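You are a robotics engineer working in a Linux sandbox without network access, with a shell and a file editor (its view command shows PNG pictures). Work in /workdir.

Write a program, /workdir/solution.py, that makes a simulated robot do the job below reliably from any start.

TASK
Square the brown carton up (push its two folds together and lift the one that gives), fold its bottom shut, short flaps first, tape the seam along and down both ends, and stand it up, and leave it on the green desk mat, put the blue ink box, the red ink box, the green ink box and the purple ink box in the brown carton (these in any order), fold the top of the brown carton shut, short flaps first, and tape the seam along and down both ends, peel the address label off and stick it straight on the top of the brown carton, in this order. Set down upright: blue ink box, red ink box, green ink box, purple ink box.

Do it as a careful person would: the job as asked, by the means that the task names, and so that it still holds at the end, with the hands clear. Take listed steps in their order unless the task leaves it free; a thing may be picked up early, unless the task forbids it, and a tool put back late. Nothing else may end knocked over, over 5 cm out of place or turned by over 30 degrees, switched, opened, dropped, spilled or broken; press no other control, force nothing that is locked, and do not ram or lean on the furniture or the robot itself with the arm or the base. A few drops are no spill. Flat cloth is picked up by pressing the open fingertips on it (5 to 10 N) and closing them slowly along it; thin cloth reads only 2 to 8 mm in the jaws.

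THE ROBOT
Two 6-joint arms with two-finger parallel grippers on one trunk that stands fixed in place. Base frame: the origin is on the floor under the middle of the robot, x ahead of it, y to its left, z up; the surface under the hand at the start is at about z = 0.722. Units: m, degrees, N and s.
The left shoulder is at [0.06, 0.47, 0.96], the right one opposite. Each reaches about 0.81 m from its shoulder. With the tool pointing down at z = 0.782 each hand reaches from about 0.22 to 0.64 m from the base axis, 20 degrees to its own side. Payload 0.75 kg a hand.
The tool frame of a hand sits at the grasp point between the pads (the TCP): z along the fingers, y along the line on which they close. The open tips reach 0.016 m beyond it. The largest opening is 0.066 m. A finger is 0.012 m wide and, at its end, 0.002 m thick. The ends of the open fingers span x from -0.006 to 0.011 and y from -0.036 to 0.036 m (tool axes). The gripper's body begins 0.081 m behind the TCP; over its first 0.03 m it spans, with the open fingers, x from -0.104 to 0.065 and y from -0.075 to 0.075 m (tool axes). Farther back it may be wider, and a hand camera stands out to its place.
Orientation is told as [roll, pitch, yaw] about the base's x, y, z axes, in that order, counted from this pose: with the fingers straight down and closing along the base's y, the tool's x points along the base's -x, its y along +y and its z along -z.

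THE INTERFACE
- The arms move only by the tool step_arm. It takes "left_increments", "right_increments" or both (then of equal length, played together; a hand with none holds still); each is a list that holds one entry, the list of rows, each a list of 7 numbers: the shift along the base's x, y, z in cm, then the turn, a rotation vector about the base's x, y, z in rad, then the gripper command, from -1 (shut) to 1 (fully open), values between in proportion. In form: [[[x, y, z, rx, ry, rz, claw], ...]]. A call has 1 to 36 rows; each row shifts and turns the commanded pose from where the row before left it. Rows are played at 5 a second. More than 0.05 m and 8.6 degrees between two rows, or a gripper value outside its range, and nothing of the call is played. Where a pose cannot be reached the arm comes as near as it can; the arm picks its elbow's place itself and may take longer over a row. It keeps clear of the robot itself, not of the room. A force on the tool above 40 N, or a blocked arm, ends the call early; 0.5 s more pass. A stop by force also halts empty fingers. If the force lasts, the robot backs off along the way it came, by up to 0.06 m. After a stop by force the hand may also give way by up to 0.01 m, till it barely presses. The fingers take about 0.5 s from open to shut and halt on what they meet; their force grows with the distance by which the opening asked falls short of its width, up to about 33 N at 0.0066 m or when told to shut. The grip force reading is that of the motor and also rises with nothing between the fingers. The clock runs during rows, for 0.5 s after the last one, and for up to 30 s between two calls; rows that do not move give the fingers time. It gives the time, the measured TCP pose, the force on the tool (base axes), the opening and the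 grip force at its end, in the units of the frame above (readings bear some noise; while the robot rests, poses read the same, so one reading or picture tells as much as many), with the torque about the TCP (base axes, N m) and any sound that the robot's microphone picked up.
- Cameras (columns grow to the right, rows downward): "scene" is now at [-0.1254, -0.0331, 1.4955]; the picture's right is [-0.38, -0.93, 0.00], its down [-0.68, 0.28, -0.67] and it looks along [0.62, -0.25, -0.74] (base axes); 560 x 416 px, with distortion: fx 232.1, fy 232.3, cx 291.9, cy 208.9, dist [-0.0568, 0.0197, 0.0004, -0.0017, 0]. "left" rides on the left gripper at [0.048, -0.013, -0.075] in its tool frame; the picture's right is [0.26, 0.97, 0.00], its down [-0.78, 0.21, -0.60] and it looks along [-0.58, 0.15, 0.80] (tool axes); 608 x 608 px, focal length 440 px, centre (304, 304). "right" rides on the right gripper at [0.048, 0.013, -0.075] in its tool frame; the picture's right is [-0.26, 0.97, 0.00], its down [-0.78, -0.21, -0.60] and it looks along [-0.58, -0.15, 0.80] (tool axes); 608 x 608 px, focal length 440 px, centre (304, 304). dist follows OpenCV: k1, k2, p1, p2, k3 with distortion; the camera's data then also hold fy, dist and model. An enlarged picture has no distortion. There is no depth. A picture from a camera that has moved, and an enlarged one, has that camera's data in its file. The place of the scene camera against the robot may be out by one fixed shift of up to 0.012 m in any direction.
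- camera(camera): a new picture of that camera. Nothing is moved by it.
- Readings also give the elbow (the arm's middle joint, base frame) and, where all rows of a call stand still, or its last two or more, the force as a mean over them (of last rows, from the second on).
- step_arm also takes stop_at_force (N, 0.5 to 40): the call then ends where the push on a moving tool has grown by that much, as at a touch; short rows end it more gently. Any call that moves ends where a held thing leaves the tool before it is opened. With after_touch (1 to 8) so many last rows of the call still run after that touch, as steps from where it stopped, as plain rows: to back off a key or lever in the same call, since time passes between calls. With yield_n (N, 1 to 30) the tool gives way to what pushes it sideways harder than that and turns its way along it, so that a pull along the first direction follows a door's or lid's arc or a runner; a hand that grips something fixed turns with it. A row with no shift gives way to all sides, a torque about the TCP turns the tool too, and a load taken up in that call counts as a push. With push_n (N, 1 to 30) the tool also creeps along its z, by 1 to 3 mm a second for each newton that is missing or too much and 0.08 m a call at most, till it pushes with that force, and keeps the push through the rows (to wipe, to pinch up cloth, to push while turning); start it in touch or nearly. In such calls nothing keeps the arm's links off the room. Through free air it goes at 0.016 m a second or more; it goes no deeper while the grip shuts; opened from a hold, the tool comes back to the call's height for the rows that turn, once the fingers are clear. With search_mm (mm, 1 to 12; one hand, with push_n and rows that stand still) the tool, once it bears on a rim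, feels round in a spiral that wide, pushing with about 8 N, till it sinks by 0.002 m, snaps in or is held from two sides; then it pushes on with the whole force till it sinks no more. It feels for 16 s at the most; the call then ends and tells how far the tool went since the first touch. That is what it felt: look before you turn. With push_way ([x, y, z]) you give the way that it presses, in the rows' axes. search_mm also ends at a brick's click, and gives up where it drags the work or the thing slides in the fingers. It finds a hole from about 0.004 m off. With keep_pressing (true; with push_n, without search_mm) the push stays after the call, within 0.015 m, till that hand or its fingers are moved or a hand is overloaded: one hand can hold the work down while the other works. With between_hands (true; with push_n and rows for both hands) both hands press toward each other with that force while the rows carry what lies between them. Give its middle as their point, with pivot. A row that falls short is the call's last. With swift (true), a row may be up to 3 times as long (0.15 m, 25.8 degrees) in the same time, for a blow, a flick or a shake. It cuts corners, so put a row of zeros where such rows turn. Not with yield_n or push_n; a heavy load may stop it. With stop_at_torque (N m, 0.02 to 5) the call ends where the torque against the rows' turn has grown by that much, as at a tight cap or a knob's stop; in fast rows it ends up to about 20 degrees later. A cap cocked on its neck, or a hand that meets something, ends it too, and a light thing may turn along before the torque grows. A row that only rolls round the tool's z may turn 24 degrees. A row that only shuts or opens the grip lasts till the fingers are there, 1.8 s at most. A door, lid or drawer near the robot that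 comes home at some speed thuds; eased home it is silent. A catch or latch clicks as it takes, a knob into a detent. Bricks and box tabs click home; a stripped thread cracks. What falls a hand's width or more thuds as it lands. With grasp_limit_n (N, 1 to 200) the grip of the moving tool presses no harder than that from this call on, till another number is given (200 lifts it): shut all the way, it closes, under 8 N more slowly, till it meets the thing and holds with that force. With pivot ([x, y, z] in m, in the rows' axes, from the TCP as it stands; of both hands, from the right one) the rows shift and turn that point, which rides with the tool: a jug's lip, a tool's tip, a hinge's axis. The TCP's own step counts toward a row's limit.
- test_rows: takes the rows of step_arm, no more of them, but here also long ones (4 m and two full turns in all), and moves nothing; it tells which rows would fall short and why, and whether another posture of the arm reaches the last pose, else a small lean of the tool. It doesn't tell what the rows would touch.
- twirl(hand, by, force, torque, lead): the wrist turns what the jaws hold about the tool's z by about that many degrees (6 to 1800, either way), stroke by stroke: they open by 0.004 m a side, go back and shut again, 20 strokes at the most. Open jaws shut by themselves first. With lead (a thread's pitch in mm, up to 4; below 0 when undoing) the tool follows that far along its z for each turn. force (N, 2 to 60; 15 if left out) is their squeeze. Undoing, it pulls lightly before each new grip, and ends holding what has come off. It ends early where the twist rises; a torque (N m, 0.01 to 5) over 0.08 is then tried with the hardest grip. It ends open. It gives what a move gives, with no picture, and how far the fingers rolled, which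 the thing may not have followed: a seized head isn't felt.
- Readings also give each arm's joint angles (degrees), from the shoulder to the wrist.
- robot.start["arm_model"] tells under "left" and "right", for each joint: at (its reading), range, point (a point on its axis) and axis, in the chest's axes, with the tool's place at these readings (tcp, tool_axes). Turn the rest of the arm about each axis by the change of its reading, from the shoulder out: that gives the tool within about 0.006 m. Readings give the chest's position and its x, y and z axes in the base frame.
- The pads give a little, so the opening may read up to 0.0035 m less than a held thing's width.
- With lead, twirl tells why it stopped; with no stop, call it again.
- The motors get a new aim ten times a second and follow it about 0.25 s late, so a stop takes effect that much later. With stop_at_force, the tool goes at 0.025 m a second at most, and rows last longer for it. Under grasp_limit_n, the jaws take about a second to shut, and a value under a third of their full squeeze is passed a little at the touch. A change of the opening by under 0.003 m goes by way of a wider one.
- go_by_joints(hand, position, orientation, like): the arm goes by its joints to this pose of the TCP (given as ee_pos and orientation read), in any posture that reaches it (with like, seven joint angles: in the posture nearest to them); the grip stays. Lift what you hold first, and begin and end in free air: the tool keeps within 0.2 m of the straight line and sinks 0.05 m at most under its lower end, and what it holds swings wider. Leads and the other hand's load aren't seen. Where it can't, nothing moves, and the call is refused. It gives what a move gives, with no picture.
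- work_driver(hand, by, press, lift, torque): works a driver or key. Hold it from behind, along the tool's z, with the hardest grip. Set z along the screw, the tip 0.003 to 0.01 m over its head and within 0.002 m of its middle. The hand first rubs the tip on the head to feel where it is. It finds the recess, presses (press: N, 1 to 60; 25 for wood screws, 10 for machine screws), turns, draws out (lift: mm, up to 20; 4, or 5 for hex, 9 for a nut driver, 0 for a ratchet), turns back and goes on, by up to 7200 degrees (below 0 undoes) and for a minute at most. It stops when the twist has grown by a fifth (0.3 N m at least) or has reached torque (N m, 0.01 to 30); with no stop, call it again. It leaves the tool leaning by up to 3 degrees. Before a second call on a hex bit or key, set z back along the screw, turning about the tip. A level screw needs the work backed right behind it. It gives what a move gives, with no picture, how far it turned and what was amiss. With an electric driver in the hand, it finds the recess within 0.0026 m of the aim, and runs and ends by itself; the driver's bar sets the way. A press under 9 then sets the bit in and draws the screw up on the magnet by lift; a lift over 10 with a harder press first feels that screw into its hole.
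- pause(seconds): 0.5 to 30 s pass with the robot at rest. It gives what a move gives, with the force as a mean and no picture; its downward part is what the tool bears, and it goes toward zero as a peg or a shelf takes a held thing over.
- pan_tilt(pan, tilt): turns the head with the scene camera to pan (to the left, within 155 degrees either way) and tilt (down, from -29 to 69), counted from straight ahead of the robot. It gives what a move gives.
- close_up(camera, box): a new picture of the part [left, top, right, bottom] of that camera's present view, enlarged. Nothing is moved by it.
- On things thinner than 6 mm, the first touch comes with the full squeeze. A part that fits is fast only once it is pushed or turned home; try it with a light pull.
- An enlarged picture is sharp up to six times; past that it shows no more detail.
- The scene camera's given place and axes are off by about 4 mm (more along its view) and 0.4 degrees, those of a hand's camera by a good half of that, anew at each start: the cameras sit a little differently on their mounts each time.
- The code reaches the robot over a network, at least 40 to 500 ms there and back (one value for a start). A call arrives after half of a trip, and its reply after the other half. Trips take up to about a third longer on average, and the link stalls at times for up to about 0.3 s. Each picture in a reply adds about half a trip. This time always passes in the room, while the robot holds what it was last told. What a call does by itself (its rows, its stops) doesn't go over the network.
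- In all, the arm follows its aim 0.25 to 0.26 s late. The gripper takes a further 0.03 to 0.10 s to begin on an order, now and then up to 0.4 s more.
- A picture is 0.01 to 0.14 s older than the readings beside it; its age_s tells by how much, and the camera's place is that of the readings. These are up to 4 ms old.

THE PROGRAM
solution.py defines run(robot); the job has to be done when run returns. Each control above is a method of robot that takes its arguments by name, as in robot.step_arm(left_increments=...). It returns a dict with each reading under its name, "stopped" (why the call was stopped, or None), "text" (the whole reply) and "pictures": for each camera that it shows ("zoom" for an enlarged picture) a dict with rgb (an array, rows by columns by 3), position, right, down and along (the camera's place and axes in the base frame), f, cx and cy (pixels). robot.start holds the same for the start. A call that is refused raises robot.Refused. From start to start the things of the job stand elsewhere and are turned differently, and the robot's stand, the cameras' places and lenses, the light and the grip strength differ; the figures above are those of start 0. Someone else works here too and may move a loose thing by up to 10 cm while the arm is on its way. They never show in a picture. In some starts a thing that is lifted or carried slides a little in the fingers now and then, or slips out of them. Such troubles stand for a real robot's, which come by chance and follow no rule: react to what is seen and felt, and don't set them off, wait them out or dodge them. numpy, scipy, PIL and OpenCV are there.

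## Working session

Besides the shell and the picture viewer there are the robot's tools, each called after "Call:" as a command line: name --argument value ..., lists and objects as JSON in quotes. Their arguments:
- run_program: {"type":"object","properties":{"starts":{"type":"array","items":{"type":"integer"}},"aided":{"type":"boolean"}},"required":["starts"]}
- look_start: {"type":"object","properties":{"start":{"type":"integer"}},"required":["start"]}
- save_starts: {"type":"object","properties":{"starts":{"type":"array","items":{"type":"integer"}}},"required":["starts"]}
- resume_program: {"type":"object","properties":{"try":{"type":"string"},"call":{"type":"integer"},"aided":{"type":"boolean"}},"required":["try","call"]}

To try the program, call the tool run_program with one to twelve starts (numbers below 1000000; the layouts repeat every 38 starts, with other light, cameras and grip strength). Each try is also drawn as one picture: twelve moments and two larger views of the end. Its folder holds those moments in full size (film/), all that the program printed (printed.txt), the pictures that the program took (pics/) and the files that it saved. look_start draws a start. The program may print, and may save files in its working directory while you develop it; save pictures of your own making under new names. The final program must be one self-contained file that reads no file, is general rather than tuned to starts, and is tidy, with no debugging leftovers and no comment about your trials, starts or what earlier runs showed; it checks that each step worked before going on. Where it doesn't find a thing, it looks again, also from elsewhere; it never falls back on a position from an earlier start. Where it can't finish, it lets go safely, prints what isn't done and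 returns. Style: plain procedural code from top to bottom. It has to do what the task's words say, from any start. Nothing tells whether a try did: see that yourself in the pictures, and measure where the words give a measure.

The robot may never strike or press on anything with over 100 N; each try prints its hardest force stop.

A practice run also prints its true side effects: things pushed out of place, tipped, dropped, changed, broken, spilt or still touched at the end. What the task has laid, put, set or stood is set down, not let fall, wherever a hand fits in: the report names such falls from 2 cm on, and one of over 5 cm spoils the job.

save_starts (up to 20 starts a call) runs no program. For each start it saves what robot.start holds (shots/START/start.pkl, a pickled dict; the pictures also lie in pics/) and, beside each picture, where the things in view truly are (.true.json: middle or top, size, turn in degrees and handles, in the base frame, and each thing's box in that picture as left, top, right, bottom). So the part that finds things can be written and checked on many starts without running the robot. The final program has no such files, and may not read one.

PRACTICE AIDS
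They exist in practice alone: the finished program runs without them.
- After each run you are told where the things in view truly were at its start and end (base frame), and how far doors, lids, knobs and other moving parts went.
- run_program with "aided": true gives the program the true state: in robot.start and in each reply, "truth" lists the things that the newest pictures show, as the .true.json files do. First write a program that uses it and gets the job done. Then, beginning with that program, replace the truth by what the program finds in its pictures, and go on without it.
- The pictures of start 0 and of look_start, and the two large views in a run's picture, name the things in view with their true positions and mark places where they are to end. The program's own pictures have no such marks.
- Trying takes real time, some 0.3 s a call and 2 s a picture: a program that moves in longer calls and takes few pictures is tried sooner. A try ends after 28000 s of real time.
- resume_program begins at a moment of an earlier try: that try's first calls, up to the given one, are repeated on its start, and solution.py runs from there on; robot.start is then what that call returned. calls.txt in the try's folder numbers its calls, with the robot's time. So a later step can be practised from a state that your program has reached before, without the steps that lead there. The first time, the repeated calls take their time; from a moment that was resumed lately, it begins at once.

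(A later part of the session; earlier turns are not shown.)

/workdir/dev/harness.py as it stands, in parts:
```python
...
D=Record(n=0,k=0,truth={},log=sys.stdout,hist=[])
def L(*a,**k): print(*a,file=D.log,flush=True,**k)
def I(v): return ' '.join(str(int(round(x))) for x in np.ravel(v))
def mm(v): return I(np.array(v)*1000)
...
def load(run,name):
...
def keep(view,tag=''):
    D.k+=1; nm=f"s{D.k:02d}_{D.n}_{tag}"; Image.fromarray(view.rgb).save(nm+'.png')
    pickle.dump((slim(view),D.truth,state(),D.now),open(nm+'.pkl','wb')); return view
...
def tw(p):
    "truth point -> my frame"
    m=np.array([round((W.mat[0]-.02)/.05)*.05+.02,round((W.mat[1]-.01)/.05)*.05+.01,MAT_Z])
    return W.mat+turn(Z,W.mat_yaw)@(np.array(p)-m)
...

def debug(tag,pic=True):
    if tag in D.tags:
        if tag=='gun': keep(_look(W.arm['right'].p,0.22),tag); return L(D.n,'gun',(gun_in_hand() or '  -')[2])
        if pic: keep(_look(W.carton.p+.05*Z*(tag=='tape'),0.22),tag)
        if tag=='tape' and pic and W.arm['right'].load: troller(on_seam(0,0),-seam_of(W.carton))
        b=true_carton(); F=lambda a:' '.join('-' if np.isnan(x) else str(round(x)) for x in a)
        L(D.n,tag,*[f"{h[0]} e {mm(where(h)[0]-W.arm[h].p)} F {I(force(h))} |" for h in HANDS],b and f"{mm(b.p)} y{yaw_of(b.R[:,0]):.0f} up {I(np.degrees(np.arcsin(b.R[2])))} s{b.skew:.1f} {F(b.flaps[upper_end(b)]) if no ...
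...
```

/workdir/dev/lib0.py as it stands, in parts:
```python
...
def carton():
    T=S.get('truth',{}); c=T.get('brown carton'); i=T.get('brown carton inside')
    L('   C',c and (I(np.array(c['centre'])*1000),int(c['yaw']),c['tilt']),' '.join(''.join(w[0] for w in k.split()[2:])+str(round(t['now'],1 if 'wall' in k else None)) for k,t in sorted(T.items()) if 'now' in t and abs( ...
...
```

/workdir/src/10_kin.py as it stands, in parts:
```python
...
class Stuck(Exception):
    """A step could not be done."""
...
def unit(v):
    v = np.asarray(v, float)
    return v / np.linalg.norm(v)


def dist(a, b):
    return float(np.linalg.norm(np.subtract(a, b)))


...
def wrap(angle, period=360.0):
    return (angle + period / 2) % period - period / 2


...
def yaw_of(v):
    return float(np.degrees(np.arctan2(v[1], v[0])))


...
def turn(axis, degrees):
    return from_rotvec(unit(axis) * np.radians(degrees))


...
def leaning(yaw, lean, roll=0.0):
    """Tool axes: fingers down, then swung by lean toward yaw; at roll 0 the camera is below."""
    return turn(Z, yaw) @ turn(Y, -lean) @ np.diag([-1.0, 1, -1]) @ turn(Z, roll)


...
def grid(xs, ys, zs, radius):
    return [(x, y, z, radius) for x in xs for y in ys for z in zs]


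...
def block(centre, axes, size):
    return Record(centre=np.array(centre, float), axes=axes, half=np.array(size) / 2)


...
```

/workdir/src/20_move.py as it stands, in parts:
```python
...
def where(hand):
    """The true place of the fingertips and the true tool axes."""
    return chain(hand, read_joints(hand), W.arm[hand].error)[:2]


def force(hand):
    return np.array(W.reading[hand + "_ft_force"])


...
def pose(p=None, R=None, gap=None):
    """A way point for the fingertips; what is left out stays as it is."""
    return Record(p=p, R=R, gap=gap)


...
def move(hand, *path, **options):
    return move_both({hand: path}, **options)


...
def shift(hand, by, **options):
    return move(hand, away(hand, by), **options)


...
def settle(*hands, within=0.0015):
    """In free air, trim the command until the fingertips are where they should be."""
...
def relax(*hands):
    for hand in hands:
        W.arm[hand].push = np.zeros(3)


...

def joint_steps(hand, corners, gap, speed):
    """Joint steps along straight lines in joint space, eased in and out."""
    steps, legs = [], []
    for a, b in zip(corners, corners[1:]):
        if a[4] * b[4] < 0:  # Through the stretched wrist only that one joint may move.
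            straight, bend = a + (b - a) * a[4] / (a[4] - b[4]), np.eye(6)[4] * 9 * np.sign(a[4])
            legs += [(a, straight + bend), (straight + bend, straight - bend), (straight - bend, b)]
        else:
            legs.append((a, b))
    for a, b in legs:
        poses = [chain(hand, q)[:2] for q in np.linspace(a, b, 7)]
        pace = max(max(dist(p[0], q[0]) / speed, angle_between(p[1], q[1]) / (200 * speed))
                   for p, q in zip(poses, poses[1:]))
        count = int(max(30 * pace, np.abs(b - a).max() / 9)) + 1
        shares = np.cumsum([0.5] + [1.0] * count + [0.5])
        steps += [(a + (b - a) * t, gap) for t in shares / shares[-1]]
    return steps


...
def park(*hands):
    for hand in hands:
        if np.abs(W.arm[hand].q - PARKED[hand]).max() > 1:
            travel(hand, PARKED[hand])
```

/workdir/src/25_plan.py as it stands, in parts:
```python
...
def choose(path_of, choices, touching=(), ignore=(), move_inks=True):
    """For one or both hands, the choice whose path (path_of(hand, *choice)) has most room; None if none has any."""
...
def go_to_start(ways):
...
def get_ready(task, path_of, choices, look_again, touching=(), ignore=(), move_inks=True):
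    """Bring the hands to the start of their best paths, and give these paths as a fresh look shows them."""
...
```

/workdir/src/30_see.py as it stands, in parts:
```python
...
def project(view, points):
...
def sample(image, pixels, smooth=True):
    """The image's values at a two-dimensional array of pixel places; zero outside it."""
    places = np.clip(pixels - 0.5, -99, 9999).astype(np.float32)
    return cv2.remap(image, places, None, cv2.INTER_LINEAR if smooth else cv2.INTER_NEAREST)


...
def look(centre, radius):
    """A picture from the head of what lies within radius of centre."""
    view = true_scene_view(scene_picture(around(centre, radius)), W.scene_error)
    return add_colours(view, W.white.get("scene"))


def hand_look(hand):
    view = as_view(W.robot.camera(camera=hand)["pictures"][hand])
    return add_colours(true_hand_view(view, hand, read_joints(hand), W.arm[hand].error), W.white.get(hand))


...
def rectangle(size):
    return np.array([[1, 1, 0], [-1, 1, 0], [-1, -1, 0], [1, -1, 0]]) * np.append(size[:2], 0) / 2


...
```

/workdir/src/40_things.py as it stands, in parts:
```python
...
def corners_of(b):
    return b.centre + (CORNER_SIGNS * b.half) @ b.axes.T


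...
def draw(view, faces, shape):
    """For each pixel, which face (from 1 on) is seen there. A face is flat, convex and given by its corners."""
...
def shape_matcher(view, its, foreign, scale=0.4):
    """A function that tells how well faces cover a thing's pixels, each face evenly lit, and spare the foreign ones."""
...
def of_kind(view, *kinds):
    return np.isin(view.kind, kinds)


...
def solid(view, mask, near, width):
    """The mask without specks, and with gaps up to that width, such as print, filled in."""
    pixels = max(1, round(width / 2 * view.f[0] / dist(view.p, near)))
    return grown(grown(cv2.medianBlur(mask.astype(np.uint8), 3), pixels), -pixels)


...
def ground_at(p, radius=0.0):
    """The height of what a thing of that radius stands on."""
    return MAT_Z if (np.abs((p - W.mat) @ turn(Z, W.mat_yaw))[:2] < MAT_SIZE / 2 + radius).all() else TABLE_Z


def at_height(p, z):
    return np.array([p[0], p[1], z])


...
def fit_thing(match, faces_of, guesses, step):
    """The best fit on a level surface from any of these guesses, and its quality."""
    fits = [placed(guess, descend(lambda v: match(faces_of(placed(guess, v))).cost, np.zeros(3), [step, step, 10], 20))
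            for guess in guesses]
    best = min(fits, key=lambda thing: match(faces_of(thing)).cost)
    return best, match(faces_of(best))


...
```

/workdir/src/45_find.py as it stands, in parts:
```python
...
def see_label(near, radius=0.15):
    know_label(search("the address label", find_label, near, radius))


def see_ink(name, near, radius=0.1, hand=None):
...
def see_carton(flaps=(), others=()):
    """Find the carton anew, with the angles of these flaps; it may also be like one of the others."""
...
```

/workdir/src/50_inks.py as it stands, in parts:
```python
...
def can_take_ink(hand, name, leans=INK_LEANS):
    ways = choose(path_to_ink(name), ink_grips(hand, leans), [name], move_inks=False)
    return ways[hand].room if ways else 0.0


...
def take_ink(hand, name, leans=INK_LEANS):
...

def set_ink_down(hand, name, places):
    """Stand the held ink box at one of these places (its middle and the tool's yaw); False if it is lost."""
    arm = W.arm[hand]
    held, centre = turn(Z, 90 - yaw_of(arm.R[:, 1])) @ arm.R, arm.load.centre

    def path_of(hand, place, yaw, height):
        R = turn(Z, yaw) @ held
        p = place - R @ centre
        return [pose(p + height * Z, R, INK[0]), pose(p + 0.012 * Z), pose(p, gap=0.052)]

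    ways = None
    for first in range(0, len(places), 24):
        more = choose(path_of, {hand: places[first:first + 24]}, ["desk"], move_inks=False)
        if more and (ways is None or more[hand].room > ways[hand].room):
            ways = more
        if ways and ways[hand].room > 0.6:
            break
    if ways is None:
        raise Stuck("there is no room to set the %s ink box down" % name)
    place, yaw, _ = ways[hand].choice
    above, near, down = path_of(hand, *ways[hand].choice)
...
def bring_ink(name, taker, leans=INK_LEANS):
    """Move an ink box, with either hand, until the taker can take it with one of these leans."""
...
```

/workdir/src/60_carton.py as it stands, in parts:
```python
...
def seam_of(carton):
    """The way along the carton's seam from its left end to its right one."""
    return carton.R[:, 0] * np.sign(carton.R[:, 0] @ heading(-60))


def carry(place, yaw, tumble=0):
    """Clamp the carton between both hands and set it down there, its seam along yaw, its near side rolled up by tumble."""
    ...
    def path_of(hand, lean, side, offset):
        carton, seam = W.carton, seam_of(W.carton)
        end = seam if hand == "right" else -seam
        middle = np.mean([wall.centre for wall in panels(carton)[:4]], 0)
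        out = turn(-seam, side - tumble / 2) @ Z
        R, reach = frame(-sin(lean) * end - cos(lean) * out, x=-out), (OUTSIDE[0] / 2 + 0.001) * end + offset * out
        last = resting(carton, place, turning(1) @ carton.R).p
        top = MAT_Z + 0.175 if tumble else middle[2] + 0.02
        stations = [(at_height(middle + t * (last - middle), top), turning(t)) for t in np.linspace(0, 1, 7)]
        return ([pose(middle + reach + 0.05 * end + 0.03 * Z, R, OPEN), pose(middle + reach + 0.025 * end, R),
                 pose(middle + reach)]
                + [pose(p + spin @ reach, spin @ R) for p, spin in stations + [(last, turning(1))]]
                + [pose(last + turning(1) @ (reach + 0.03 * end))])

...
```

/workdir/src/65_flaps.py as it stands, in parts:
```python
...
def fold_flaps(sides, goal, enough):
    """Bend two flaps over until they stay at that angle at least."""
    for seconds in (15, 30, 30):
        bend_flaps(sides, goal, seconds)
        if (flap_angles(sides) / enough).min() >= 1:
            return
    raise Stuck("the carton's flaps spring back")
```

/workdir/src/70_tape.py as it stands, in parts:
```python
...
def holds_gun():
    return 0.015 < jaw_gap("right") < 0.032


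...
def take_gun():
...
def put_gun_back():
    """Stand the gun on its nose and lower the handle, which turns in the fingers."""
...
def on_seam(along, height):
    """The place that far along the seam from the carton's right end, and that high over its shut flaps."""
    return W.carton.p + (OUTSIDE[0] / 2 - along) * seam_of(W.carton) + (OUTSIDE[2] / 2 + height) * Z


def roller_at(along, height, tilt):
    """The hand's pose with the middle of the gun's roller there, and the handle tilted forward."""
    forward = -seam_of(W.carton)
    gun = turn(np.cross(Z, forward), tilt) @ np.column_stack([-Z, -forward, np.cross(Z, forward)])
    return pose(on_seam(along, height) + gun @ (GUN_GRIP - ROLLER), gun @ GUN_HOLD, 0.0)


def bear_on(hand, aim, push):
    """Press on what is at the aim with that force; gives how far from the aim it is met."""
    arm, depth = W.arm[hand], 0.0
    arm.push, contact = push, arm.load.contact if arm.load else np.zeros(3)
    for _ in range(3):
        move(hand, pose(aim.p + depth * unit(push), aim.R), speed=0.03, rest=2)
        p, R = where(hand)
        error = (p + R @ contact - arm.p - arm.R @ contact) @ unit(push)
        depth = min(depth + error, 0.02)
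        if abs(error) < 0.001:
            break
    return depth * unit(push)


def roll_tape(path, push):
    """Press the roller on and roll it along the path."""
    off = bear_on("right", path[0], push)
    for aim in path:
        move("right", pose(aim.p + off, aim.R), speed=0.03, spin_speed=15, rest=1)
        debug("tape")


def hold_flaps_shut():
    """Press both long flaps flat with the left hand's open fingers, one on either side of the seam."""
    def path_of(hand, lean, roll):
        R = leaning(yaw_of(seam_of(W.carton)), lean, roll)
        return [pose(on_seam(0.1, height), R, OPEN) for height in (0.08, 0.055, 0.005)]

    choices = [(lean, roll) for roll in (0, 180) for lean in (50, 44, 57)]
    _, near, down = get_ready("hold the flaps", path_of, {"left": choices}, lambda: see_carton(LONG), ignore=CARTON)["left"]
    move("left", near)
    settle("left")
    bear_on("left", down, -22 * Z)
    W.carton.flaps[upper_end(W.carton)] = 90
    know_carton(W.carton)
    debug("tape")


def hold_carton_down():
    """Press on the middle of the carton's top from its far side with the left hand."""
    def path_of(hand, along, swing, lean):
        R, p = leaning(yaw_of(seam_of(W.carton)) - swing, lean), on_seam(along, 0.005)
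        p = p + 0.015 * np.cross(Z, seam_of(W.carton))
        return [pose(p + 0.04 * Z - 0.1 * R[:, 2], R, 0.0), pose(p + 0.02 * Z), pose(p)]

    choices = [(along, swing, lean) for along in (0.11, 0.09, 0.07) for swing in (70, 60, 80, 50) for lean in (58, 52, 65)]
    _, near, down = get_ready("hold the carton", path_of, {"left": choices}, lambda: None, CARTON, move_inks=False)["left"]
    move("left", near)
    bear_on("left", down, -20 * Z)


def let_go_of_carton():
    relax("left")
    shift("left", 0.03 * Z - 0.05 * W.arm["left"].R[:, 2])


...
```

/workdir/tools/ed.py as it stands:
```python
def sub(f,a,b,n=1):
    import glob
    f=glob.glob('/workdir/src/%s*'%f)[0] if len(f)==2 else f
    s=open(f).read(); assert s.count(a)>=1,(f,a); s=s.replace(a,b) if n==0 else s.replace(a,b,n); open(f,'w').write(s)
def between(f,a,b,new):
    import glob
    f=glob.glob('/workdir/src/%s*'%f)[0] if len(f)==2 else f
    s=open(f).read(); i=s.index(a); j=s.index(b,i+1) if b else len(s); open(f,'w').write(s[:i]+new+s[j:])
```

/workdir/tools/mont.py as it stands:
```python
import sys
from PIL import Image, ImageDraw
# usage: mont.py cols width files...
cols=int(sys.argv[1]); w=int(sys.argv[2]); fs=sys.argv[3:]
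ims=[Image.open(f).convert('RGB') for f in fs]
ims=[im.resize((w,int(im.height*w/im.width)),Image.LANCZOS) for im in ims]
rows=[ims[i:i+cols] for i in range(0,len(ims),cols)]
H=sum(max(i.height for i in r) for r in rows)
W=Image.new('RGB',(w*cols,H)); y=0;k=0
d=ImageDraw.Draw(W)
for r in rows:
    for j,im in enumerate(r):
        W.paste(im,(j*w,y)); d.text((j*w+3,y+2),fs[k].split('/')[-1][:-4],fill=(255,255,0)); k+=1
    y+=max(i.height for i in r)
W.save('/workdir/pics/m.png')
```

```bash
cd /workdir && sed -n 1,125p src/30_see.py; grep -n "^def " src/30_see.py | tail -8; sed -n '/^def viewing_postures/,/^def [a-u]/p' src/30_see.py; sed -n '/^def wake_up/,$p' src/30_see.py
```

```text
# ---------------------------------------------------------------- pictures

WHITE, MAT, CARD, TAPE, RED, BLUE, GREEN, PURPLE, DARK = range(9)
# Redness and blueness (logarithms of red and of blue over green) of these kinds of surface.
HUES = np.float32([(0, 0), (-0.47, -0.15), (0.2, -0.29), (0.4, -0.75), (1.05, -0.07), (-0.52, 0.63),
                   (-0.74, -0.55), (0.45, 0.8)])
SCENE_ERROR_SPREAD = np.array([0.008, 0.008, 0.008, 0.007, 0.007, 0.007])


def as_view(picture):
    axes = np.column_stack([picture["right"], picture["down"], picture["along"]])
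    return Record(rgb=np.asarray(picture["rgb"]), p=np.array(picture["position"], float), R=axes,
                  f=np.array([picture["f"], picture.get("fy", picture["f"])]),
                  centre=np.array([picture["cx"], picture["cy"]]), dist=picture.get("dist"))


def moved(view, p, R):
    return Record(**{**vars(view), "p": p, "R": R})


def true_scene_view(view, error):
    return moved(view, view.p + error[:3], from_rotvec(error[3:]) @ view.R)


def true_hand_view(view, hand, q, error):
    (p0, R0), (p, R) = chain(hand, q)[:2], chain(hand, q, error)[:2]
    return moved(view, p + R @ (R0.T @ (view.p - p0) + error[13:16]),
                 R @ from_rotvec(error[16:]) @ R0.T @ view.R)


def project(view, points):
    local = (np.asarray(points) - view.p) @ view.R
    xy = local[..., :2] / np.maximum(local[..., 2:], 0.005)
    if view.dist is not None:
        r2 = (xy ** 2).sum(-1, keepdims=True)
        xy = xy * (1 + view.dist[0] * r2 + view.dist[1] * r2 ** 2)
    return view.centre + view.f * xy


def on_plane(view, pixels, point, normal=Z):
    """Where the rays through these pixels meet a plane."""
    xy = (np.asarray(pixels, float) - view.centre) / view.f
    rays = np.concatenate([xy, np.ones_like(xy[..., :1])], -1) @ view.R.T
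    return view.p + rays * (((point - view.p) @ normal) / (rays @ normal))[..., None]


def sample(image, pixels, smooth=True):
    """The image's values at a two-dimensional array of pixel places; zero outside it."""
    places = np.clip(pixels - 0.5, -99, 9999).astype(np.float32)
    return cv2.remap(image, places, None, cv2.INTER_LINEAR if smooth else cv2.INTER_NEAREST)


def add_colours(view, white=None):
    """Add the brightness (against the desk's white) and the kind of surface of each pixel."""
    rgb = cv2.GaussianBlur(view.rgb.astype(np.float32), (0, 0), 0.8) + 2
    if white is None:
        pixels = rgb[::4, ::4].reshape(-1, 3)
        darkest = pixels.min(1)
        white = np.median(pixels[darkest >= np.percentile(darkest, 88)], 0)
    rgb = rgb / white
    view.white, view.light, view.hue = white, rgb.mean(2), np.log(rgb[..., ::2] / rgb[..., 1:2])
    view.kind = ((HUES ** 2).sum(1) - 2 * view.hue @ HUES.T).argmin(2).astype(np.uint8)
    view.kind[view.light < np.where(view.kind == WHITE, 0.5, 0.1)] = DARK
    return view


def scene_picture(points):
    """An enlarged picture from the head that just holds these points."""
    pixels = project(W.head, points)
    size = np.array(W.head.rgb.shape[1::-1])
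    span = size * min(1.0, max((np.ptp(pixels, axis=0) / size).max(), 1 / 6))
    corner = np.clip((pixels.min(0) + pixels.max(0) - span) / 2, 0, size - span)
    box = [int(v) for v in (*corner, *(corner + span))]
    return as_view(W.robot.close_up(camera="scene", box=box)["pictures"]["zoom"])


def around(centre, radius):
    return centre + radius * np.vstack([W.head.R.T[:2], -W.head.R.T[:2]])


def look(centre, radius):
    """A picture from the head of what lies within radius of centre."""
    view = true_scene_view(scene_picture(around(centre, radius)), W.scene_error)
    return add_colours(view, W.white.get("scene"))


def hand_look(hand):
    view = as_view(W.robot.camera(camera=hand)["pictures"][hand])
    return add_colours(true_hand_view(view, hand, read_joints(hand), W.arm[hand].error), W.white.get(hand))


def from_above(view, image, centre, half, cell=0.002, smooth=False):
    """The image laid out on the level plane through centre (rows along x), and each cell's place."""
    ticks = np.arange(-half, half, cell)
    places = centre + ticks[:, None, None] * X + ticks[None, :, None] * Y
    return sample(image, project(view, places), smooth), places


def best_rectangle(score, places, size, yaws):
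    """Middle, yaw and mean score of the rectangle that covers most of a score laid out from above."""
    cell = dist(places[0, 0], places[1, 0])
    middle = (np.array(score.shape) - 1) / 2
    best = (-np.inf,)
    for yaw in yaws:
        spin = cv2.getRotationMatrix2D(tuple(middle), -float(yaw), 1)
        turned = cv2.warpAffine(score.astype(np.float32), spin, score.shape)
        means = cv2.blur(turned, (round(size[1] / cell), round(size[0] / cell)), borderType=cv2.BORDER_CONSTANT)
        if means.max() > best[0]:
            offset = (np.array(np.unravel_index(means.argmax(), means.shape)) - middle) * cell
            best = (means.max(), places.mean((0, 1)) + turn(Z, yaw) @ np.append(offset, 0), float(yaw))
    return best[1], best[2], float(best[0])


def outline(corners, spacing=0.006, closed=True):
    """Points along a polygon, and its direction at each."""
    points, ways = [], []
    for a, b in zip(corners if closed else corners[:-1], np.roll(corners, -1, 0)):
        count = max(1, int(dist(a, b) / spacing))
        points += [a + (b - a) * (i + 0.5) / count for i in range(count)]
        ways += [unit(b - a)] * count
    return np.array(points), np.array(ways)


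def rectangle(size):
    return np.array([[1, 1, 0], [-1, 1, 0], [-1, -1, 0], [1, -1, 0]]) * np.append(size[:2], 0) / 2
128:def find_edges(view, points, ways, inside, outside, reach):
143:def edge_misfit(view, points, edges):
150:def spot_mat(view):
157:def find_mat():
170:def viewing_postures(hand, place, count):
192:def fit_errors(shots):
230:def calibrate():
250:def wake_up(robot):
def viewing_postures(hand, place, count):
    """Postures, as unlike as can be, in which the hand's camera sees that place."""
    sight = np.array([-0.58, 0.15 if hand == "left" else -0.15, 0.8])
    options = []
    for yaw in range(0, 360, 30):
        for lean in (10, 30, 50):
            for roll in range(0, 360, 40):
                R = leaning(yaw, lean, roll)
                p = place - 0.42 * R @ sight - R @ [0.048, 0, -0.091]
                for q in postures(hand, p, R)[:1]:
                    if (R @ sight)[2] < -0.6 and p[0] > 0.26 and joint_room(q) > 8 and q[4] > 20 and abs(q[3]) < 110:
                        options.append(q)
    options = [q for q in options if clearance(hand, q, OPEN) > 0.06]
    if len(options) <= count:
        return options
    marks = np.array([[*(q[:3] / 30), q[3] / 40, q[4] / 35, cos(q[5]), sin(q[5])] for q in options])
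    chosen = [int(marks[:, 1].argmax())]
    while len(chosen) < count:
        chosen.append(int(np.linalg.norm(marks[:, None] - marks[chosen], axis=2).min(1).argmax()))
    return sorted((options[i] for i in chosen), key=lambda q: q[5])


def fit_errors(shots):
def wake_up(robot):
    """Take the arms out of the way, find the mat and calibrate on it."""
    W.robot, W.reading, W.white, W.heard = robot, robot.start, {}, []
    W.arm = {hand: Record(error=NO_ERROR, way=np.zeros(6), gap=OPEN, load=None, push=np.zeros(3)) for hand in HANDS}
    for hand in HANDS:
        adopt_measured(hand)
    play({hand: joint_steps(hand, [arm.q, lifted(hand, arm.q, 0.08), PARKED[hand] + [0, 4, 4, 0, 0, 0]], OPEN, 0.18)
          for hand, arm in W.arm.items()})
    for hand in HANDS:
        go_by_joints(hand, PARKED[hand])
    find_mat()
    W.blocks = {"desk": [block([0.5, 0, TABLE_Z - 0.5], np.eye(3), [2, 3, 1])],
                "deck": [block([-0.33, 0, 0.335], np.eye(3), [1, 1.3, 1])],
                "sheet": [block(W.mat + [0.46, 0, 0.14], np.eye(3), [0.4, 0.5, 0.3])],
                "unknown": [block(W.mat + 0.04 * Z, np.eye(3), [0.6, 1.0, 0.08])]}
    calibrate()
```

```bash
cd /workdir && grep -l -i "label" runs/*/log.txt | head -20 | tr '\n' ' '; ls runs | tr '\n' ' ' | cut -c1-1500; echo; for r in 038 039 044 045; do echo == $r; cut -c1-170 runs/$r*/log.txt | head -22; done | head -70
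```

```text
runs/026_start18/log.txt runs/045_start18/log.txt runs/048_start11/log.txt runs/049_start11/log.txt runs/050_start11/log.txt runs/054_start0/log.txt runs/054_start12/log.txt runs/054_start21/log.txt runs/054_start25/log.txt runs/054_start34/log.txt runs/054_start8/log.txt runs/057_start0/log.txt runs/057_start21/log.txt runs/057_start34/log.txt runs/057_start8/log.txt 002_start1 004_start9 005_start9 006_start20 007_start20 008_start20 009_start20 010_start18 011_start32 011_start47 011_start9 012_start18 013_start18 014_start18 015_start18 016_start18 017_start18 018_start18 019_start18 020_start18 021_start18 022_start18 023_start18 024_start18 025_start18 026_start18 027_start18 028_start18 029_start18 030_start18 031_start18 032_start18 033_start18 034_start18 035_start18 036_start18 037_start18 038_start18 039_start18 040_start18 041_start18 042_start18 043_start18 044_start18 045_start18 046_start11 046_start12 046_start14 046_start21 046_start26 046_start8 047_start11 048_start11 049_start11 050_start11 051_start11 052_start11 053_start11 054_start0 054_start12 054_start21 054_start25 054_start34 054_start8 055_start0 056_start0 057_start0 057_start21 057_start34 057_start8 058_start8 059_start8 060_start8 061_start8 062_start8 063_start8 

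== 038
   B 412 -76 848 yaw -91.1 up [  0   0 -90] skew 88.4 bb90 fb90 lb90 rb90 bt5
227  r p 428 -238 1046 e 1 -6 0 | -1 0 -1 F -3 -4 -4 g 21.8
   roller -13 -3 -51 tilt -4 axis 1 0 G -51 19 13 beta 33 twist 0
   B 412 -76 848 yaw -91.3 up [  0   0 -90] skew 88.4 bb90 fb90 lb90 rb90
229  r p 427 -237 1074 e 1 -5 -2 | -1 0 0 F 2 0 -9 g 21.8
   roller -12 -2 -23 tilt -4 axis 0 0 G -51 19 13 beta 34 twist 0
   B 412 -76 848 yaw -91.3 up [  0   0 -90] skew 88.4 bb90 fb90 lb90 rb90
232  r p 425 -234 1112 e -1 -2 -2 | 0 0 -1 F 1 2 -9 g 21.8
   roller -5 2 16 tilt -5 axis 1 0 G -51 19 13 beta 33 twist 0
   B 412 -76 848 yaw -91.3 up [  0   0 -90] skew 88.4 bb90 fb90 lb90 rb90
235  r p 428 -212 1113 e 1 -4 1 | 0 0 -1 F -3 -6 -6 g 21.8
   roller 18 -3 17 tilt -5 axis 1 0 G -51 19 12 beta 33 twist 0
   B 412 -76 848 yaw -91.3 up [  0   0 -90] skew 88.4 bb90 fb90 lb90 rb90
237  r p 429 -175 1110 e 1 -4 1 | 0 0 -1 F -3 -6 -7 g 21.8
   roller 38 -3 9 tilt -1 axis 1 0 G -52 19 13 beta 33 twist 0
   B 412 -76 848 yaw -91.3 up [  0   0 -90] skew 88.4 bb90 fb90 lb90 rb90
239  r p 430 -115 1110 e 1 -3 1 | 0 0 -1 F -3 -8 -8 g 21.8
   roller 98 -1 9 tilt 0 axis 1 0 G -52 19 13 beta 33 twist 0
   B 412 -76 848 yaw -91.3 up [  0   0 -90] skew 88.4 bb90 fb90 lb90 rb90
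== mark mid call 239 t 561.7
  !! 240 step_arm heard: rip
242  r p 431 -114 1113 e 2 -2 4 | 1 0 -1 F -3 -4 -4 g 21.8
== 039
   B 412 -76 848 yaw -91.1 up [  0   0 -90] skew 88.4 bb90 fb90 lb90 rb90 bt5
{'stopped': None, 'clock': 548.1, 'head pan, tilt': [-11.9, 50.1], 'pictures': {}}
227  r p 426 -240 1058 e 0 -1 2 | 0 0 0 F -1 -3 -3 g 21.8 P 0 2 0
   roller -13 -3 -40 tilt -5 axis 0 -1 G -51 19 13 beta 34 twist 0
228  r p 425 -239 1065 e -1 0 -1 | 0 0 0 F 3 2 -9 g 21.8 P 0 2 0
229  r p 424 -240 1075 e -2 0 -1 | 0 0 0 F 1 0 -10 g 21.8 P 0 2 0
230  r p 424 -239 1084 e -2 1 -2 | 0 0 0 F 2 0 -9 g 21.8 P 0 2 0
231  r p 424 -239 1084 e -2 1 -2 | 0 0 0 F 2 0 -9 g 21.8 P 0 2 0
   roller -12 1 -12 tilt -5 axis 0 0 G -50 19 13 beta 34 twist 0
== mark wall call 231 t 551.7
233  r p 428 -224 1109 e 2 -4 1 | 0 0 -1 F -4 -6 -7 g 21.8
   roller 6 -1 12 tilt -5 axis 1 0 G -52 18 13 beta 33 twist 0
236  r p 428 -204 1108 e 1 -4 0 | 1 0 -1 F -3 -5 -5 g 21.8 P 0 0 -2
   roller 10 -3 9 tilt 0 axis 1 0 G -51 18 13 beta 34 twist 0
237  r p 430 -168 1111 e 3 -4 0 | 0 0 -1 F -3 -6 -5 g 21.8 P 0 0 -2
238  r p 431 -149 1111 e 3 -4 0 | 0 0 -1 F -3 -6 -5 g 21.8 P 0 0 -2
239  r p 431 -128 1111 e 3 -3 0 | 0 0 -1 F -4 -7 -5 g 21.8 P 0 0 -2
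240  r p 431 -108 1111 e 3 -4 0 | 1 0 -1 F -4 -8 -6 g 21.8 P 0 0 -2
241  r p 431 -108 1111 e 3 -4 0 | 1 0 -1 F -4 -8 -6 g 21.8 P 0 0 -2
   roller 89 -5 9 tilt 5 axis 1 -1 G -51 18 13 beta 34 twist 0
   B 412 -76 848 yaw -91.3 up [  0   0 -90] skew 88.4 bb90 fb90 lb90 rb90
== mark mid call 241 t 563.2
== 044
== 045
62  l p 450 260 770 e -1 1 0 | 0 0 0 F -1 1 4 g 41.8
  !! 64 step_arm heard: thud
69  l p 572 242 795 e 0 -1 0 | 0 0 -1 F -5 2 4 g 29.8
== mark label call 70 t 142.8
74  l p 602 231 804 e 4 -3 9 | 0 -1 -1 F -10 4 12 g 0.2
('630 221 799', -111.0, 0, [0.795, 0.803])
== mark pinch call 74 t 147.1
77  l p 582 241 797 e 2 0 0 | 0 0 0 F 6 -3 -7 g 0.2
('608 232 800', -111.0, 27, [0.787, 0.813])
80  l p 563 248 799 e 2 1 0 | 0 0 0 F 5 -2 -7 g 0.0
('592 237 795', -111.0, 8, [0.789, 0.8])
83  l p 545 254 801 e 3 -1 0 | 0 0 0 F 4 -2 -7 g 0.0
('574 244 795', -110.0, 1, [0.79, 0.8])
86  l p 526 261 802 e 3 0 -1 | 0 0 0 F 4 -2 -8 g 0.2
('552 252 785', -110.0, 25, [0.768, 0.803])
89  l p 524 261 880 e 1 0 -3 | 0 0 0 F 4 -2 -7 g 0.2
('552 252 863', -110.0, 26, [0.846, 0.88])
== mark peeled call 89 t 161.3
```

```bash
cd /workdir && ls runs/045_start18/s*.png | tr '\n' ' '; python3 tools/mont.py 4 400 $(ls runs/045_start18/s*.png | tail -8); python3 - <<'E'
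import json,glob
for s in range(38):
    for f in glob.glob(f'/workdir/shots/{s}/pics/*scene*.true.json'):
        T=json.load(open(f)); T=T if isinstance(T,list) else T.get('things',T)
        T={t['name']:t for t in T}
        l=T.get('address label'); m=T.get('green desk mat')
        print(s,m and [round(100*x) for x in m['centre'][:2]],l and ([round(100*x) for x in l['centre'][:2]],int(l['yaw']+90)),end=' | ')
E
```

```text
runs/045_start18/s01_59_.png runs/045_start18/s02_69_left.png runs/045_start18/s03_70_.png runs/045_start18/s04_73_.png runs/045_start18/s05_74_left.png runs/045_start18/s06_76_.png runs/045_start18/s07_77_left.png runs/045_start18/s08_79_.png runs/045_start18/s09_80_left.png runs/045_start18/s10_82_.png runs/045_start18/s11_83_left.png runs/045_start18/s12_85_.png runs/045_start18/s13_86_left.png runs/045_start18/s14_88_.png runs/045_start18/s15_89_left.png Traceback (most recent call last):
  File "<stdin>", line 7, in <module>
KeyError: 'centre'
```

View /workdir/pics/m.png

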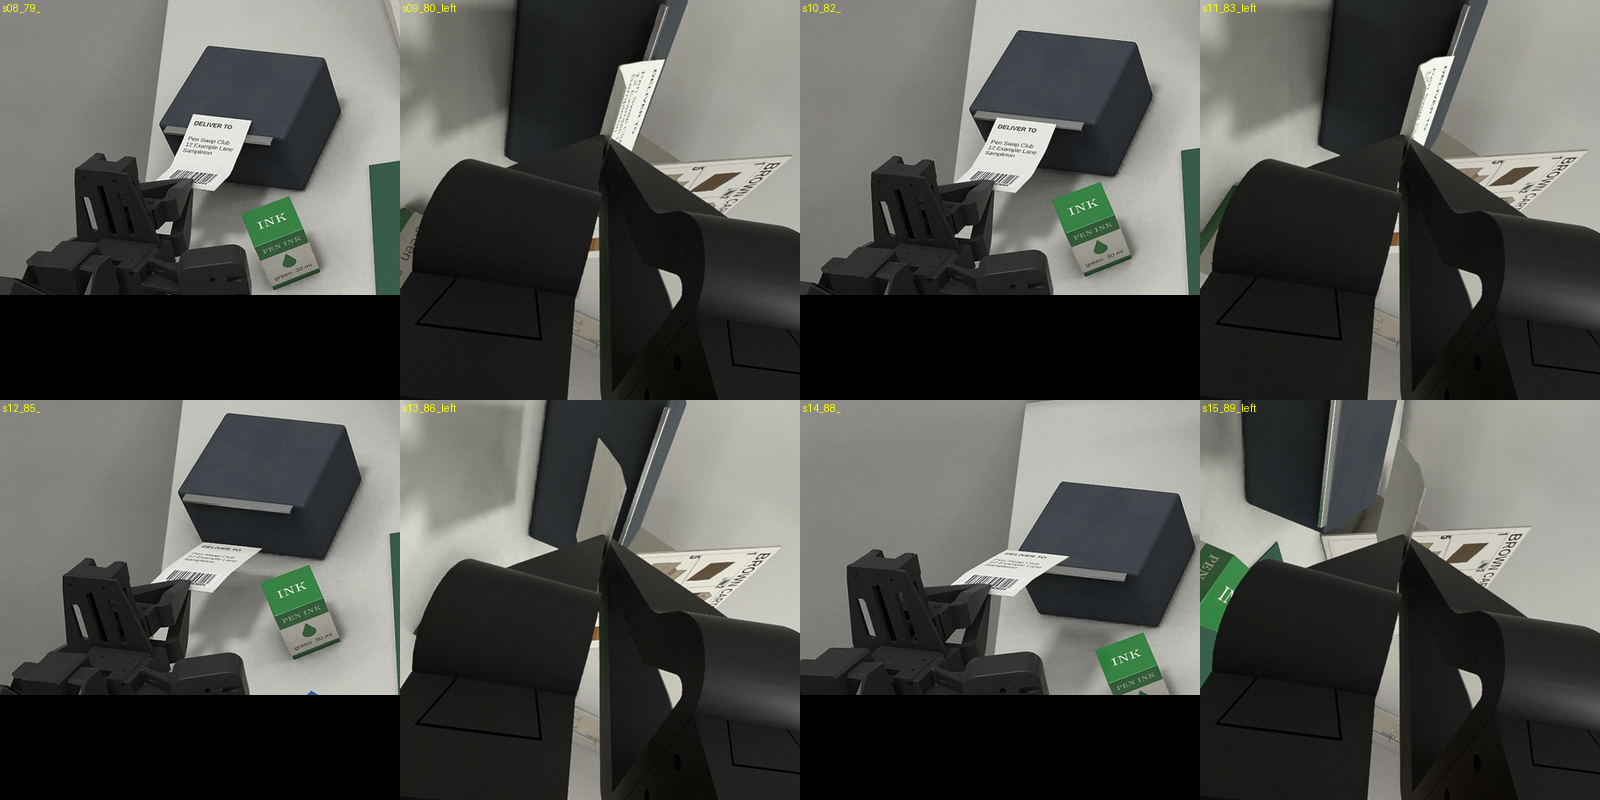

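```bash
cd /workdir
PYTHONPATH=tools python3 - <<'E'
from ed import *
between('30','def viewing_postures','    options = []','''def looking_at(hand, place, R, distance):
    """Where the fingertips are when the hand, with these axes, has its camera aimed at that place."""
    return place - R @ (distance * SIGHT[hand] + [0.048, 0, -0.091])


def viewing_postures(hand, place, count):
    """Postures, as unlike as can be, in which the hand's camera sees that place."""
''')
sub('30','p = place - 0.42 * R @ sight - R @ [0.048, 0, -0.091]','p = looking_at(hand, place, R, 0.42)')
sub('30','(R @ sight)[2]','R[2] @ SIGHT[hand]')
sub('30','SCENE_ERROR_SPREAD =','SIGHT = {"left": np.array([-0.58, 0.15, 0.8]), "right": np.array([-0.58, -0.15, 0.8])}\nSCENE_ERROR_SPREAD =')
between('70','def bear_on','def hold_flaps_shut','''def roll_tape(path, push):
    """Press the roller on and roll it along the path."""
    beyond = bear_on("right", path[0], push)
    debug("tape")
    went = len(path) == 1 or move("right", *(pose(aim.p + beyond, aim.R) for aim in path[1:]), speed=0.03, spin_speed=15, rest=1)
    if len(path) > 1: debug("tape")
    if not (went and holds_gun()):
        raise Stuck("the tape gun does not roll")


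''')
sub('20','def joint_steps','''def bear_on(hand, aim, push):
    """Press on what is at the aim with that force; gives how far beyond the aim it is met."""
    arm, way, depth = W.arm[hand], unit(push), 0.0
    arm.push, contact = push, arm.load.contact if arm.load else np.zeros(3)
    while depth < 0.028 - 0.02 * abs(way[2]):
        if not move(hand, pose(aim.p + depth * way, aim.R), speed=0.03, rest=2):
            break
        p, R = where(hand)
        error = (p + R @ contact - arm.p - arm.R @ contact) @ way
        if error < 0.003:
            return depth * way
        depth += error
    raise Stuck("the %s hand does not meet what it should press on" % hand)


def ease_off(hand):
    """Stop pressing, and draw the hand back and up."""
    arm = W.arm[hand]
    back = -0.02 * unit(arm.push) if arm.push.any() else np.zeros(3)
    relax(hand)
    shift(hand, back, speed=0.05)
    shift(hand, 0.1 * Z if arm.load else 0.015 * Z - 0.05 * arm.R[:, 2])


def joint_steps''')
sub('70','bear_on("left", down, -22 * Z)','bear_on("left", down, -32 * Z)')
sub('70','bear_on("left", down, -20 * Z)','bear_on("left", down, -28 * Z)')
between('70','def let_go_of_carton','','''def tape_strokes(first, last):
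    """The gun's strokes, with these tilts at the two ends: each has its way through the air and its way on the card."""
    r, end = ROLLER_RADIUS, OUTSIDE[0] + ROLLER_RADIUS
    strokes = [([(-0.03, 0.02, first + 15), (-0.03, -0.062, first)], [(0.017 - r, -0.062, first), (0.017 - r, -0.006, first)]),
               ([(-0.018, -0.004, first), (-0.015, 0.025, first + 5), (0.014, 0.025, first + 5)], [(0.014, r, first + 5)]),
               ([(0.01, 0.026, first + 5), (0.032, 0.026, 0)], [(0.032, r, 0), (0.055, r, 0)]),
               ([], [(0.055, r, 0), (0.1, r, 5), (0.15, r, 20), (0.198, r, last)]),
               ([(end + 0.008, 0.022, last), (end + 0.008, -0.013, last)], [(end - 0.01, -0.013, last), (end - 0.01, -0.05, last)])]
    return [[[roller_at(*place) for place in part] for part in stroke] for stroke in strokes]


def lay_tape():
    """Roll the tape up the carton's right end, over the edge, along the seam and down the left end."""
    def path_of(hand, *tilts):
        return [aim for stroke in tape_strokes(*tilts) for part in stroke for aim in part]

    choices = [(first, last) for last in (55, 50, 62) for first in (-5, 1, 6)]
    ways = choose(path_of, {"right": choices}, CARTON, ["arm"], False)
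    if not (ways and go_to_start(ways)):
        raise Stuck("the tape gun does not reach the seam")
    along = seam_of(W.carton)
    for number, (through_air, on_card) in enumerate(tape_strokes(*ways["right"].choice)):
        if number == 3:  # From here on the tape holds the flaps shut.
            ease_off("left")
            park("left")
        if number == 4:
            hold_carton_down()
        if through_air:
            relax("right")
            move("right", *through_air, speed=0.05)
        if number == 0:
            settle("right")
        roll_tape(on_card, {0: -7 * along, 4: 7 * along}.get(number, -11 * Z))


def shows_tape(view, places):
    """Whether there is tape, which is more orange than the card beside it, at all these places of the seam."""
    across = np.cross(Z, seam_of(W.carton))
    points = np.array([[on_seam(*place) + side * across for side in (-0.048, -0.008, 0.008, 0.048)] for place in places])
    orange = sample(view.hue[..., 0] - view.hue[..., 1], project(view, points))
    debug("orange", I(100 * (orange[:, 1:3].min(1) - orange[:, ::3].mean(1))))
    return (orange[:, 1:3].min(1) > orange[:, ::3].mean(1) + 0.15).all()


def is_taped():
    """Look at the seam and the left end from the head, and at the right end from the right hand."""
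    def path_of(hand, swing, lean, roll):
        R = leaning(yaw_of(-seam_of(W.carton)) - swing, lean, roll)
        return [pose(looking_at(hand, on_seam(0, -0.02), R, 0.24) + 0.02 * Z, R, OPEN)]

    choices = [(swing, *stance) for swing in (25, 40, 55) for stance in ((10, 0), (0, 0), (70, 180), (60, 180))]
    get_ready("look at the tape", path_of, {"right": choices}, lambda: see_carton(LONG), move_inks=False)
    return (shows_tape(hand_look("right"), [(0, -0.012), (0, -0.028)])
            & shows_tape(look(W.carton.p, 0.18), [(along, 0) for along in np.linspace(0.012, 0.198, 14)]
                         + [(OUTSIDE[0], -0.012), (OUTSIDE[0], -0.028)]))


def tape_seam():
    for _ in range(4):
        try:
            hold_flaps_shut()
            take_gun()
            lay_tape()
        except Stuck as trouble:
            print("Taping is broken off:", trouble); debug("orange", trouble)
        ease_off("right")
        ease_off("left")
        park("left")
        put_gun_back()
        if is_taped():
            return
    raise Stuck("the tape does not cover the seam")
''')
sub('50','def set_ink_down(hand, name, places):','def set_ink_down(hand, name, places, touching=("desk",)):')
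sub('50','places[first:first + 24]}, ["desk"], move_inks=False)','places[first:first + 24]}, touching, move_inks=False)')
sub('60','top = MAT_Z + 0.175 if tumble else middle[2] + 0.02','top = MAT_Z + 0.175 if tumble else middle[2] + (0.002 if W.packed else 0.02)')
sub('dev/harness.py','def debug(tag,pic=True):\n','def debug(tag,pic=True):\n    if not isinstance(pic,bool): return L(D.n,tag,pic)\n')
E
cat > src/75_pack.py <<'E'
# ---------------------------------------------------------------- packing

def spread_flaps():
    """Bend the top flaps outward, so that a hand fits between them."""
    fold_flaps(SHORT, -85, -36)
    fold_flaps(LONG, -100, -45)


def pack_ink(name):
    """Stand an ink box in a free quarter of the carton."""
    for _ in range(3):
        bring_ink(name, "right", (0,))
        take_ink("right", name, (0,))
        see_carton()
        seam, floor = seam_of(W.carton), MAT_Z + 2 * CARD_THICKNESS
        places = [at_height(W.carton.p + along * seam + across * np.cross(Z, seam), floor + INK[2] / 2)
                  for across in (0.027, -0.027) for along in (-0.041, 0.041)]
        place = next(p for p in places if all(dist(p, W.inks[packed].p) > 0.035 for packed in W.packed))
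        if set_ink_down("right", name, [(place, yaw_of(seam) + yaw, 0.17) for yaw in (90, -90, 80, -80, 100, -100, 0, 180)]):
            W.packed.append(name)
            return see_ink(name, place, hand="right")
        see_ink(name, place)
    raise Stuck("the %s ink box keeps slipping" % name)


def pack_inks():
    while len(W.packed) < len(INKS):
        loose = sorted(set(INKS) - set(W.packed), key=lambda name: W.inks[name].p[1])
        pack_ink(max(loose, key=lambda name: (can_take_ink("right", name, (0,)) > 0.3, can_take_ink("left", name) > 0.3)))


def place_on_mat(yaw):
    """The place nearest to the work spot at which the carton, with its seam along yaw, is wholly on the mat."""
    free = np.maximum(MAT_SIZE / 2 - (np.abs(turn(Z, yaw - W.mat_yaw)) @ OUTSIDE)[:2] / 2 - 0.012, 0)
    return W.mat + [*np.clip((W.spot - W.mat)[:2], -free, free), 0]


def slide_onto_mat():
    for _ in range(3):
        yaw = yaw_of(seam_of(W.carton))
        if all(ground_at(corner, -0.003) == MAT_Z for corner in corners_of(block(W.carton.p, W.carton.R, OUTSIDE))):
            return
        carry(place_on_mat(yaw - 10), yaw - 10)
    raise Stuck("the carton juts out over the mat")
E
cat > src/80_label.py <<'E'
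# ---------------------------------------------------------------- the label

LABEL_GRIP = 0.032  # The fingertips hold the label this far from its middle.


def peel_label():
    """Pinch the end of the label that juts out from its feeder, and draw it off."""
    def path_of(hand, lean, roll, swing):
        inward = W.label.R[:, 0]
        R, p = leaning(yaw_of(inward) + swing, lean, roll), W.label.p - LABEL_GRIP * inward
        return [pose(p - 0.03 * inward + 0.06 * Z, R, 0.03), pose(p - 0.025 * inward, R), pose(p),
                pose(p - 0.025 * inward + 0.006 * Z, gap=0.0), pose(p - 0.035 * inward + 0.1 * Z)]

    choices = [(lean, roll, 0) for lean in (72, 66, 60) for roll in (90, -90)]
    _, near, there, *off = get_ready("peel the label", path_of, {"left": choices}, lambda: see_label(W.label.p), ["label"])["left"]
    move("left", near)
    settle("left")
    move("left", there, speed=0.03)
    debug("label")
    move("left", pose(gap=0.015), pose(gap=0.005), pose(gap=0.0), rest=4)
    debug("label")
    move("left", *off, speed=0.03)
    debug("label")
    balls = np.array(grid((-0.015, 0.015), (0,), (0.01, 0.035, 0.06), 0.02))
    W.arm["left"].load = Record(mass=0.0, centre=np.zeros(3), balls=balls, contact=np.zeros(3))
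    del W.blocks["label"]


def on_label(along, height):
    """The place that far from the middle of where the label belongs toward the carton's right end, and that high."""
    return on_seam(OUTSIDE[0] / 2 - along, height) + 0.02 * W.carton.R[:, 1]


def label_over_carton(guess):
    """The label, as the head sees it in front of the carton's top; None if it is not there."""
    view = look(guess.p, 0.12)
    paper = solid(view, (view.kind == WHITE) & (view.light > 0.6), guess.p, 0.016)
    top = draw(view, [on_seam(OUTSIDE[0] / 2, 0) + rectangle(INSIDE) @ W.carton.R.T], paper.shape) > 0
    label, quality = fit_thing(shape_matcher(view, paper & top, of_kind(view, CARD, TAPE), 1.0), label_faces, [guess], 0.006)
    debug("label", f"{mm(label.p - guess.p)} y{wrap(yaw_of(label.R[:, 0]) - yaw_of(guess.R[:, 0])):.1f} q {quality.seen:.2f} {quality.wrong:.2f}")
    return label if quality.seen > 0.5 and quality.wrong < 0.1 else None


def lay_label():
    """Lay the label on the carton, free end first; the left hand still holds the other end."""
    def path_of(hand, lean):
        R, length = leaning(yaw_of(seam_of(W.carton)), lean, roll), LABEL[0] / 2 + LABEL_GRIP
        arc = [on_label(LABEL[0] / 2 - length * cos(slope), length * sin(slope) + 0.004) for slope in (40, 27, 14, 0)]
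        return [pose(p, R, 0.0) for p in (arc[0] + 0.025 * Z, *arc)]

    roll = 90 * np.sign(W.arm["left"].R[2, 1] * leaning(0, 90, 90)[2, 1])
    path = get_ready("lay the label", path_of, {"left": [(62,), (57,), (66,)]}, see_carton, CARTON)["left"]
    move("left", path[0])
    settle("left")
    debug("label")
    sloping = turn(Z, yaw_of(seam_of(W.carton))) @ turn(Y, 36)
    label_over_carton(Record(p=where("left")[0] + LABEL_GRIP * sloping[:, 0], R=sloping))
    for aim in path[1:]:
        move("left", aim, speed=0.025)
        debug("label")
    W.arm["left"].push = -0.5 * Z


def press_label():
    """Press the label on from its free end to the held one, which the left hand lets go on the way."""
    def path_of(hand, lean, swing, roll):
        R = leaning(yaw_of(seam_of(W.carton)) + swing, lean, roll)
        return [pose(on_label(0.034, height), R, 0.0) for height in (0.06, 0.012, 0.003)]

    def dab(along):
        relax("right")
        move("right", pose(at_height(W.arm["right"].p, on_label(0, 0.014)[2])), pose(on_label(along, 0.014)), speed=0.05)
        bear_on("right", pose(on_label(along, 0.002)), -14 * Z)
        debug("label")

    choices = [(lean, swing, roll) for swing in (130, 110, 90) for lean in (25, 35) for roll in (0, 180)]
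    get_ready("press the label", path_of, {"right": choices}, lambda: None, CARTON)
    settle("right")
    for along in (0.034, 0.017, 0.0):
        dab(along)
    relax("left")
    p = W.arm["left"].p
    move("left", pose(p + 0.004 * Z, gap=0.01), rest=2)
    debug("label")
    move("left", pose(p + 0.004 * Z - 0.04 * seam_of(W.carton)), speed=0.02)
    debug("label")
    W.arm["left"].load = None
    ease_off("left")
    park("left")
    for along in (-0.017, -0.034):
        dab(along)
    ease_off("right")
    park("right")
    debug("label")
    label_over_carton(Record(p=on_label(0, 0), R=turn(Z, yaw_of(seam_of(W.carton)))))
E
PYTHONPATH=tools python3 - <<'E'
from ed import *
sub('dev/harness.py',"        if tag=='gun':","""        if tag=='label':
            keep(_look(W.arm['left'].p if W.arm['left'].p[1]<.3 else W.carton.p+.06*Z,0.13),tag); t=D.now.get('address label')
            return L(D.n,'label',t and f"{mm(tw(t['centre']))} y{t['yaw']+90} t{t['tilt']} z {mm(t.get('z_range',[0]))}",*[f"{h[0]} e {mm(where(h)[0]-W.arm[h].p)} F {I(force(h))} |" for h in HANDS])
        if tag=='gun':""")
E
python3 - <<'E'
import pickle,glob
T=pickle.load(open(glob.glob('/workdir/runs/063*/s02*.pkl')[0],'rb'))[1]
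for k in ('address label','brown carton inside','red ink box','red tape gun'): print(T[k])
E
```

```text
{'name': 'address label', 'centre': [0.47, 0.119, 0.795], 'size': [0.055, 0.085, 0.0], 'yaw': -88.0, 'tilt': 0, 'foot_top_z': [0.794, 0.796]}
{'name': 'brown carton inside', 'top': [0.383, -0.101, 0.898], 'size': [0.188, 0.128], 'yaw': -32.0}
{'name': 'red ink box', 'centre': [0.291, 0.164, 0.751], 'size': [0.042, 0.042, 0.062], 'yaw': -69.0, 'tilt': 0, 'foot_top_z': [0.72, 0.782]}
{'name': 'red tape gun', 'centre': [0.435, -0.521, 0.749], 'size': [0.307, 0.125, 0.058], 'yaw': 10.0, 'tilt': 0, 'foot_top_z': [0.72, 0.778], 'handles': [[0.346, -0.554, 0.749]]}
```

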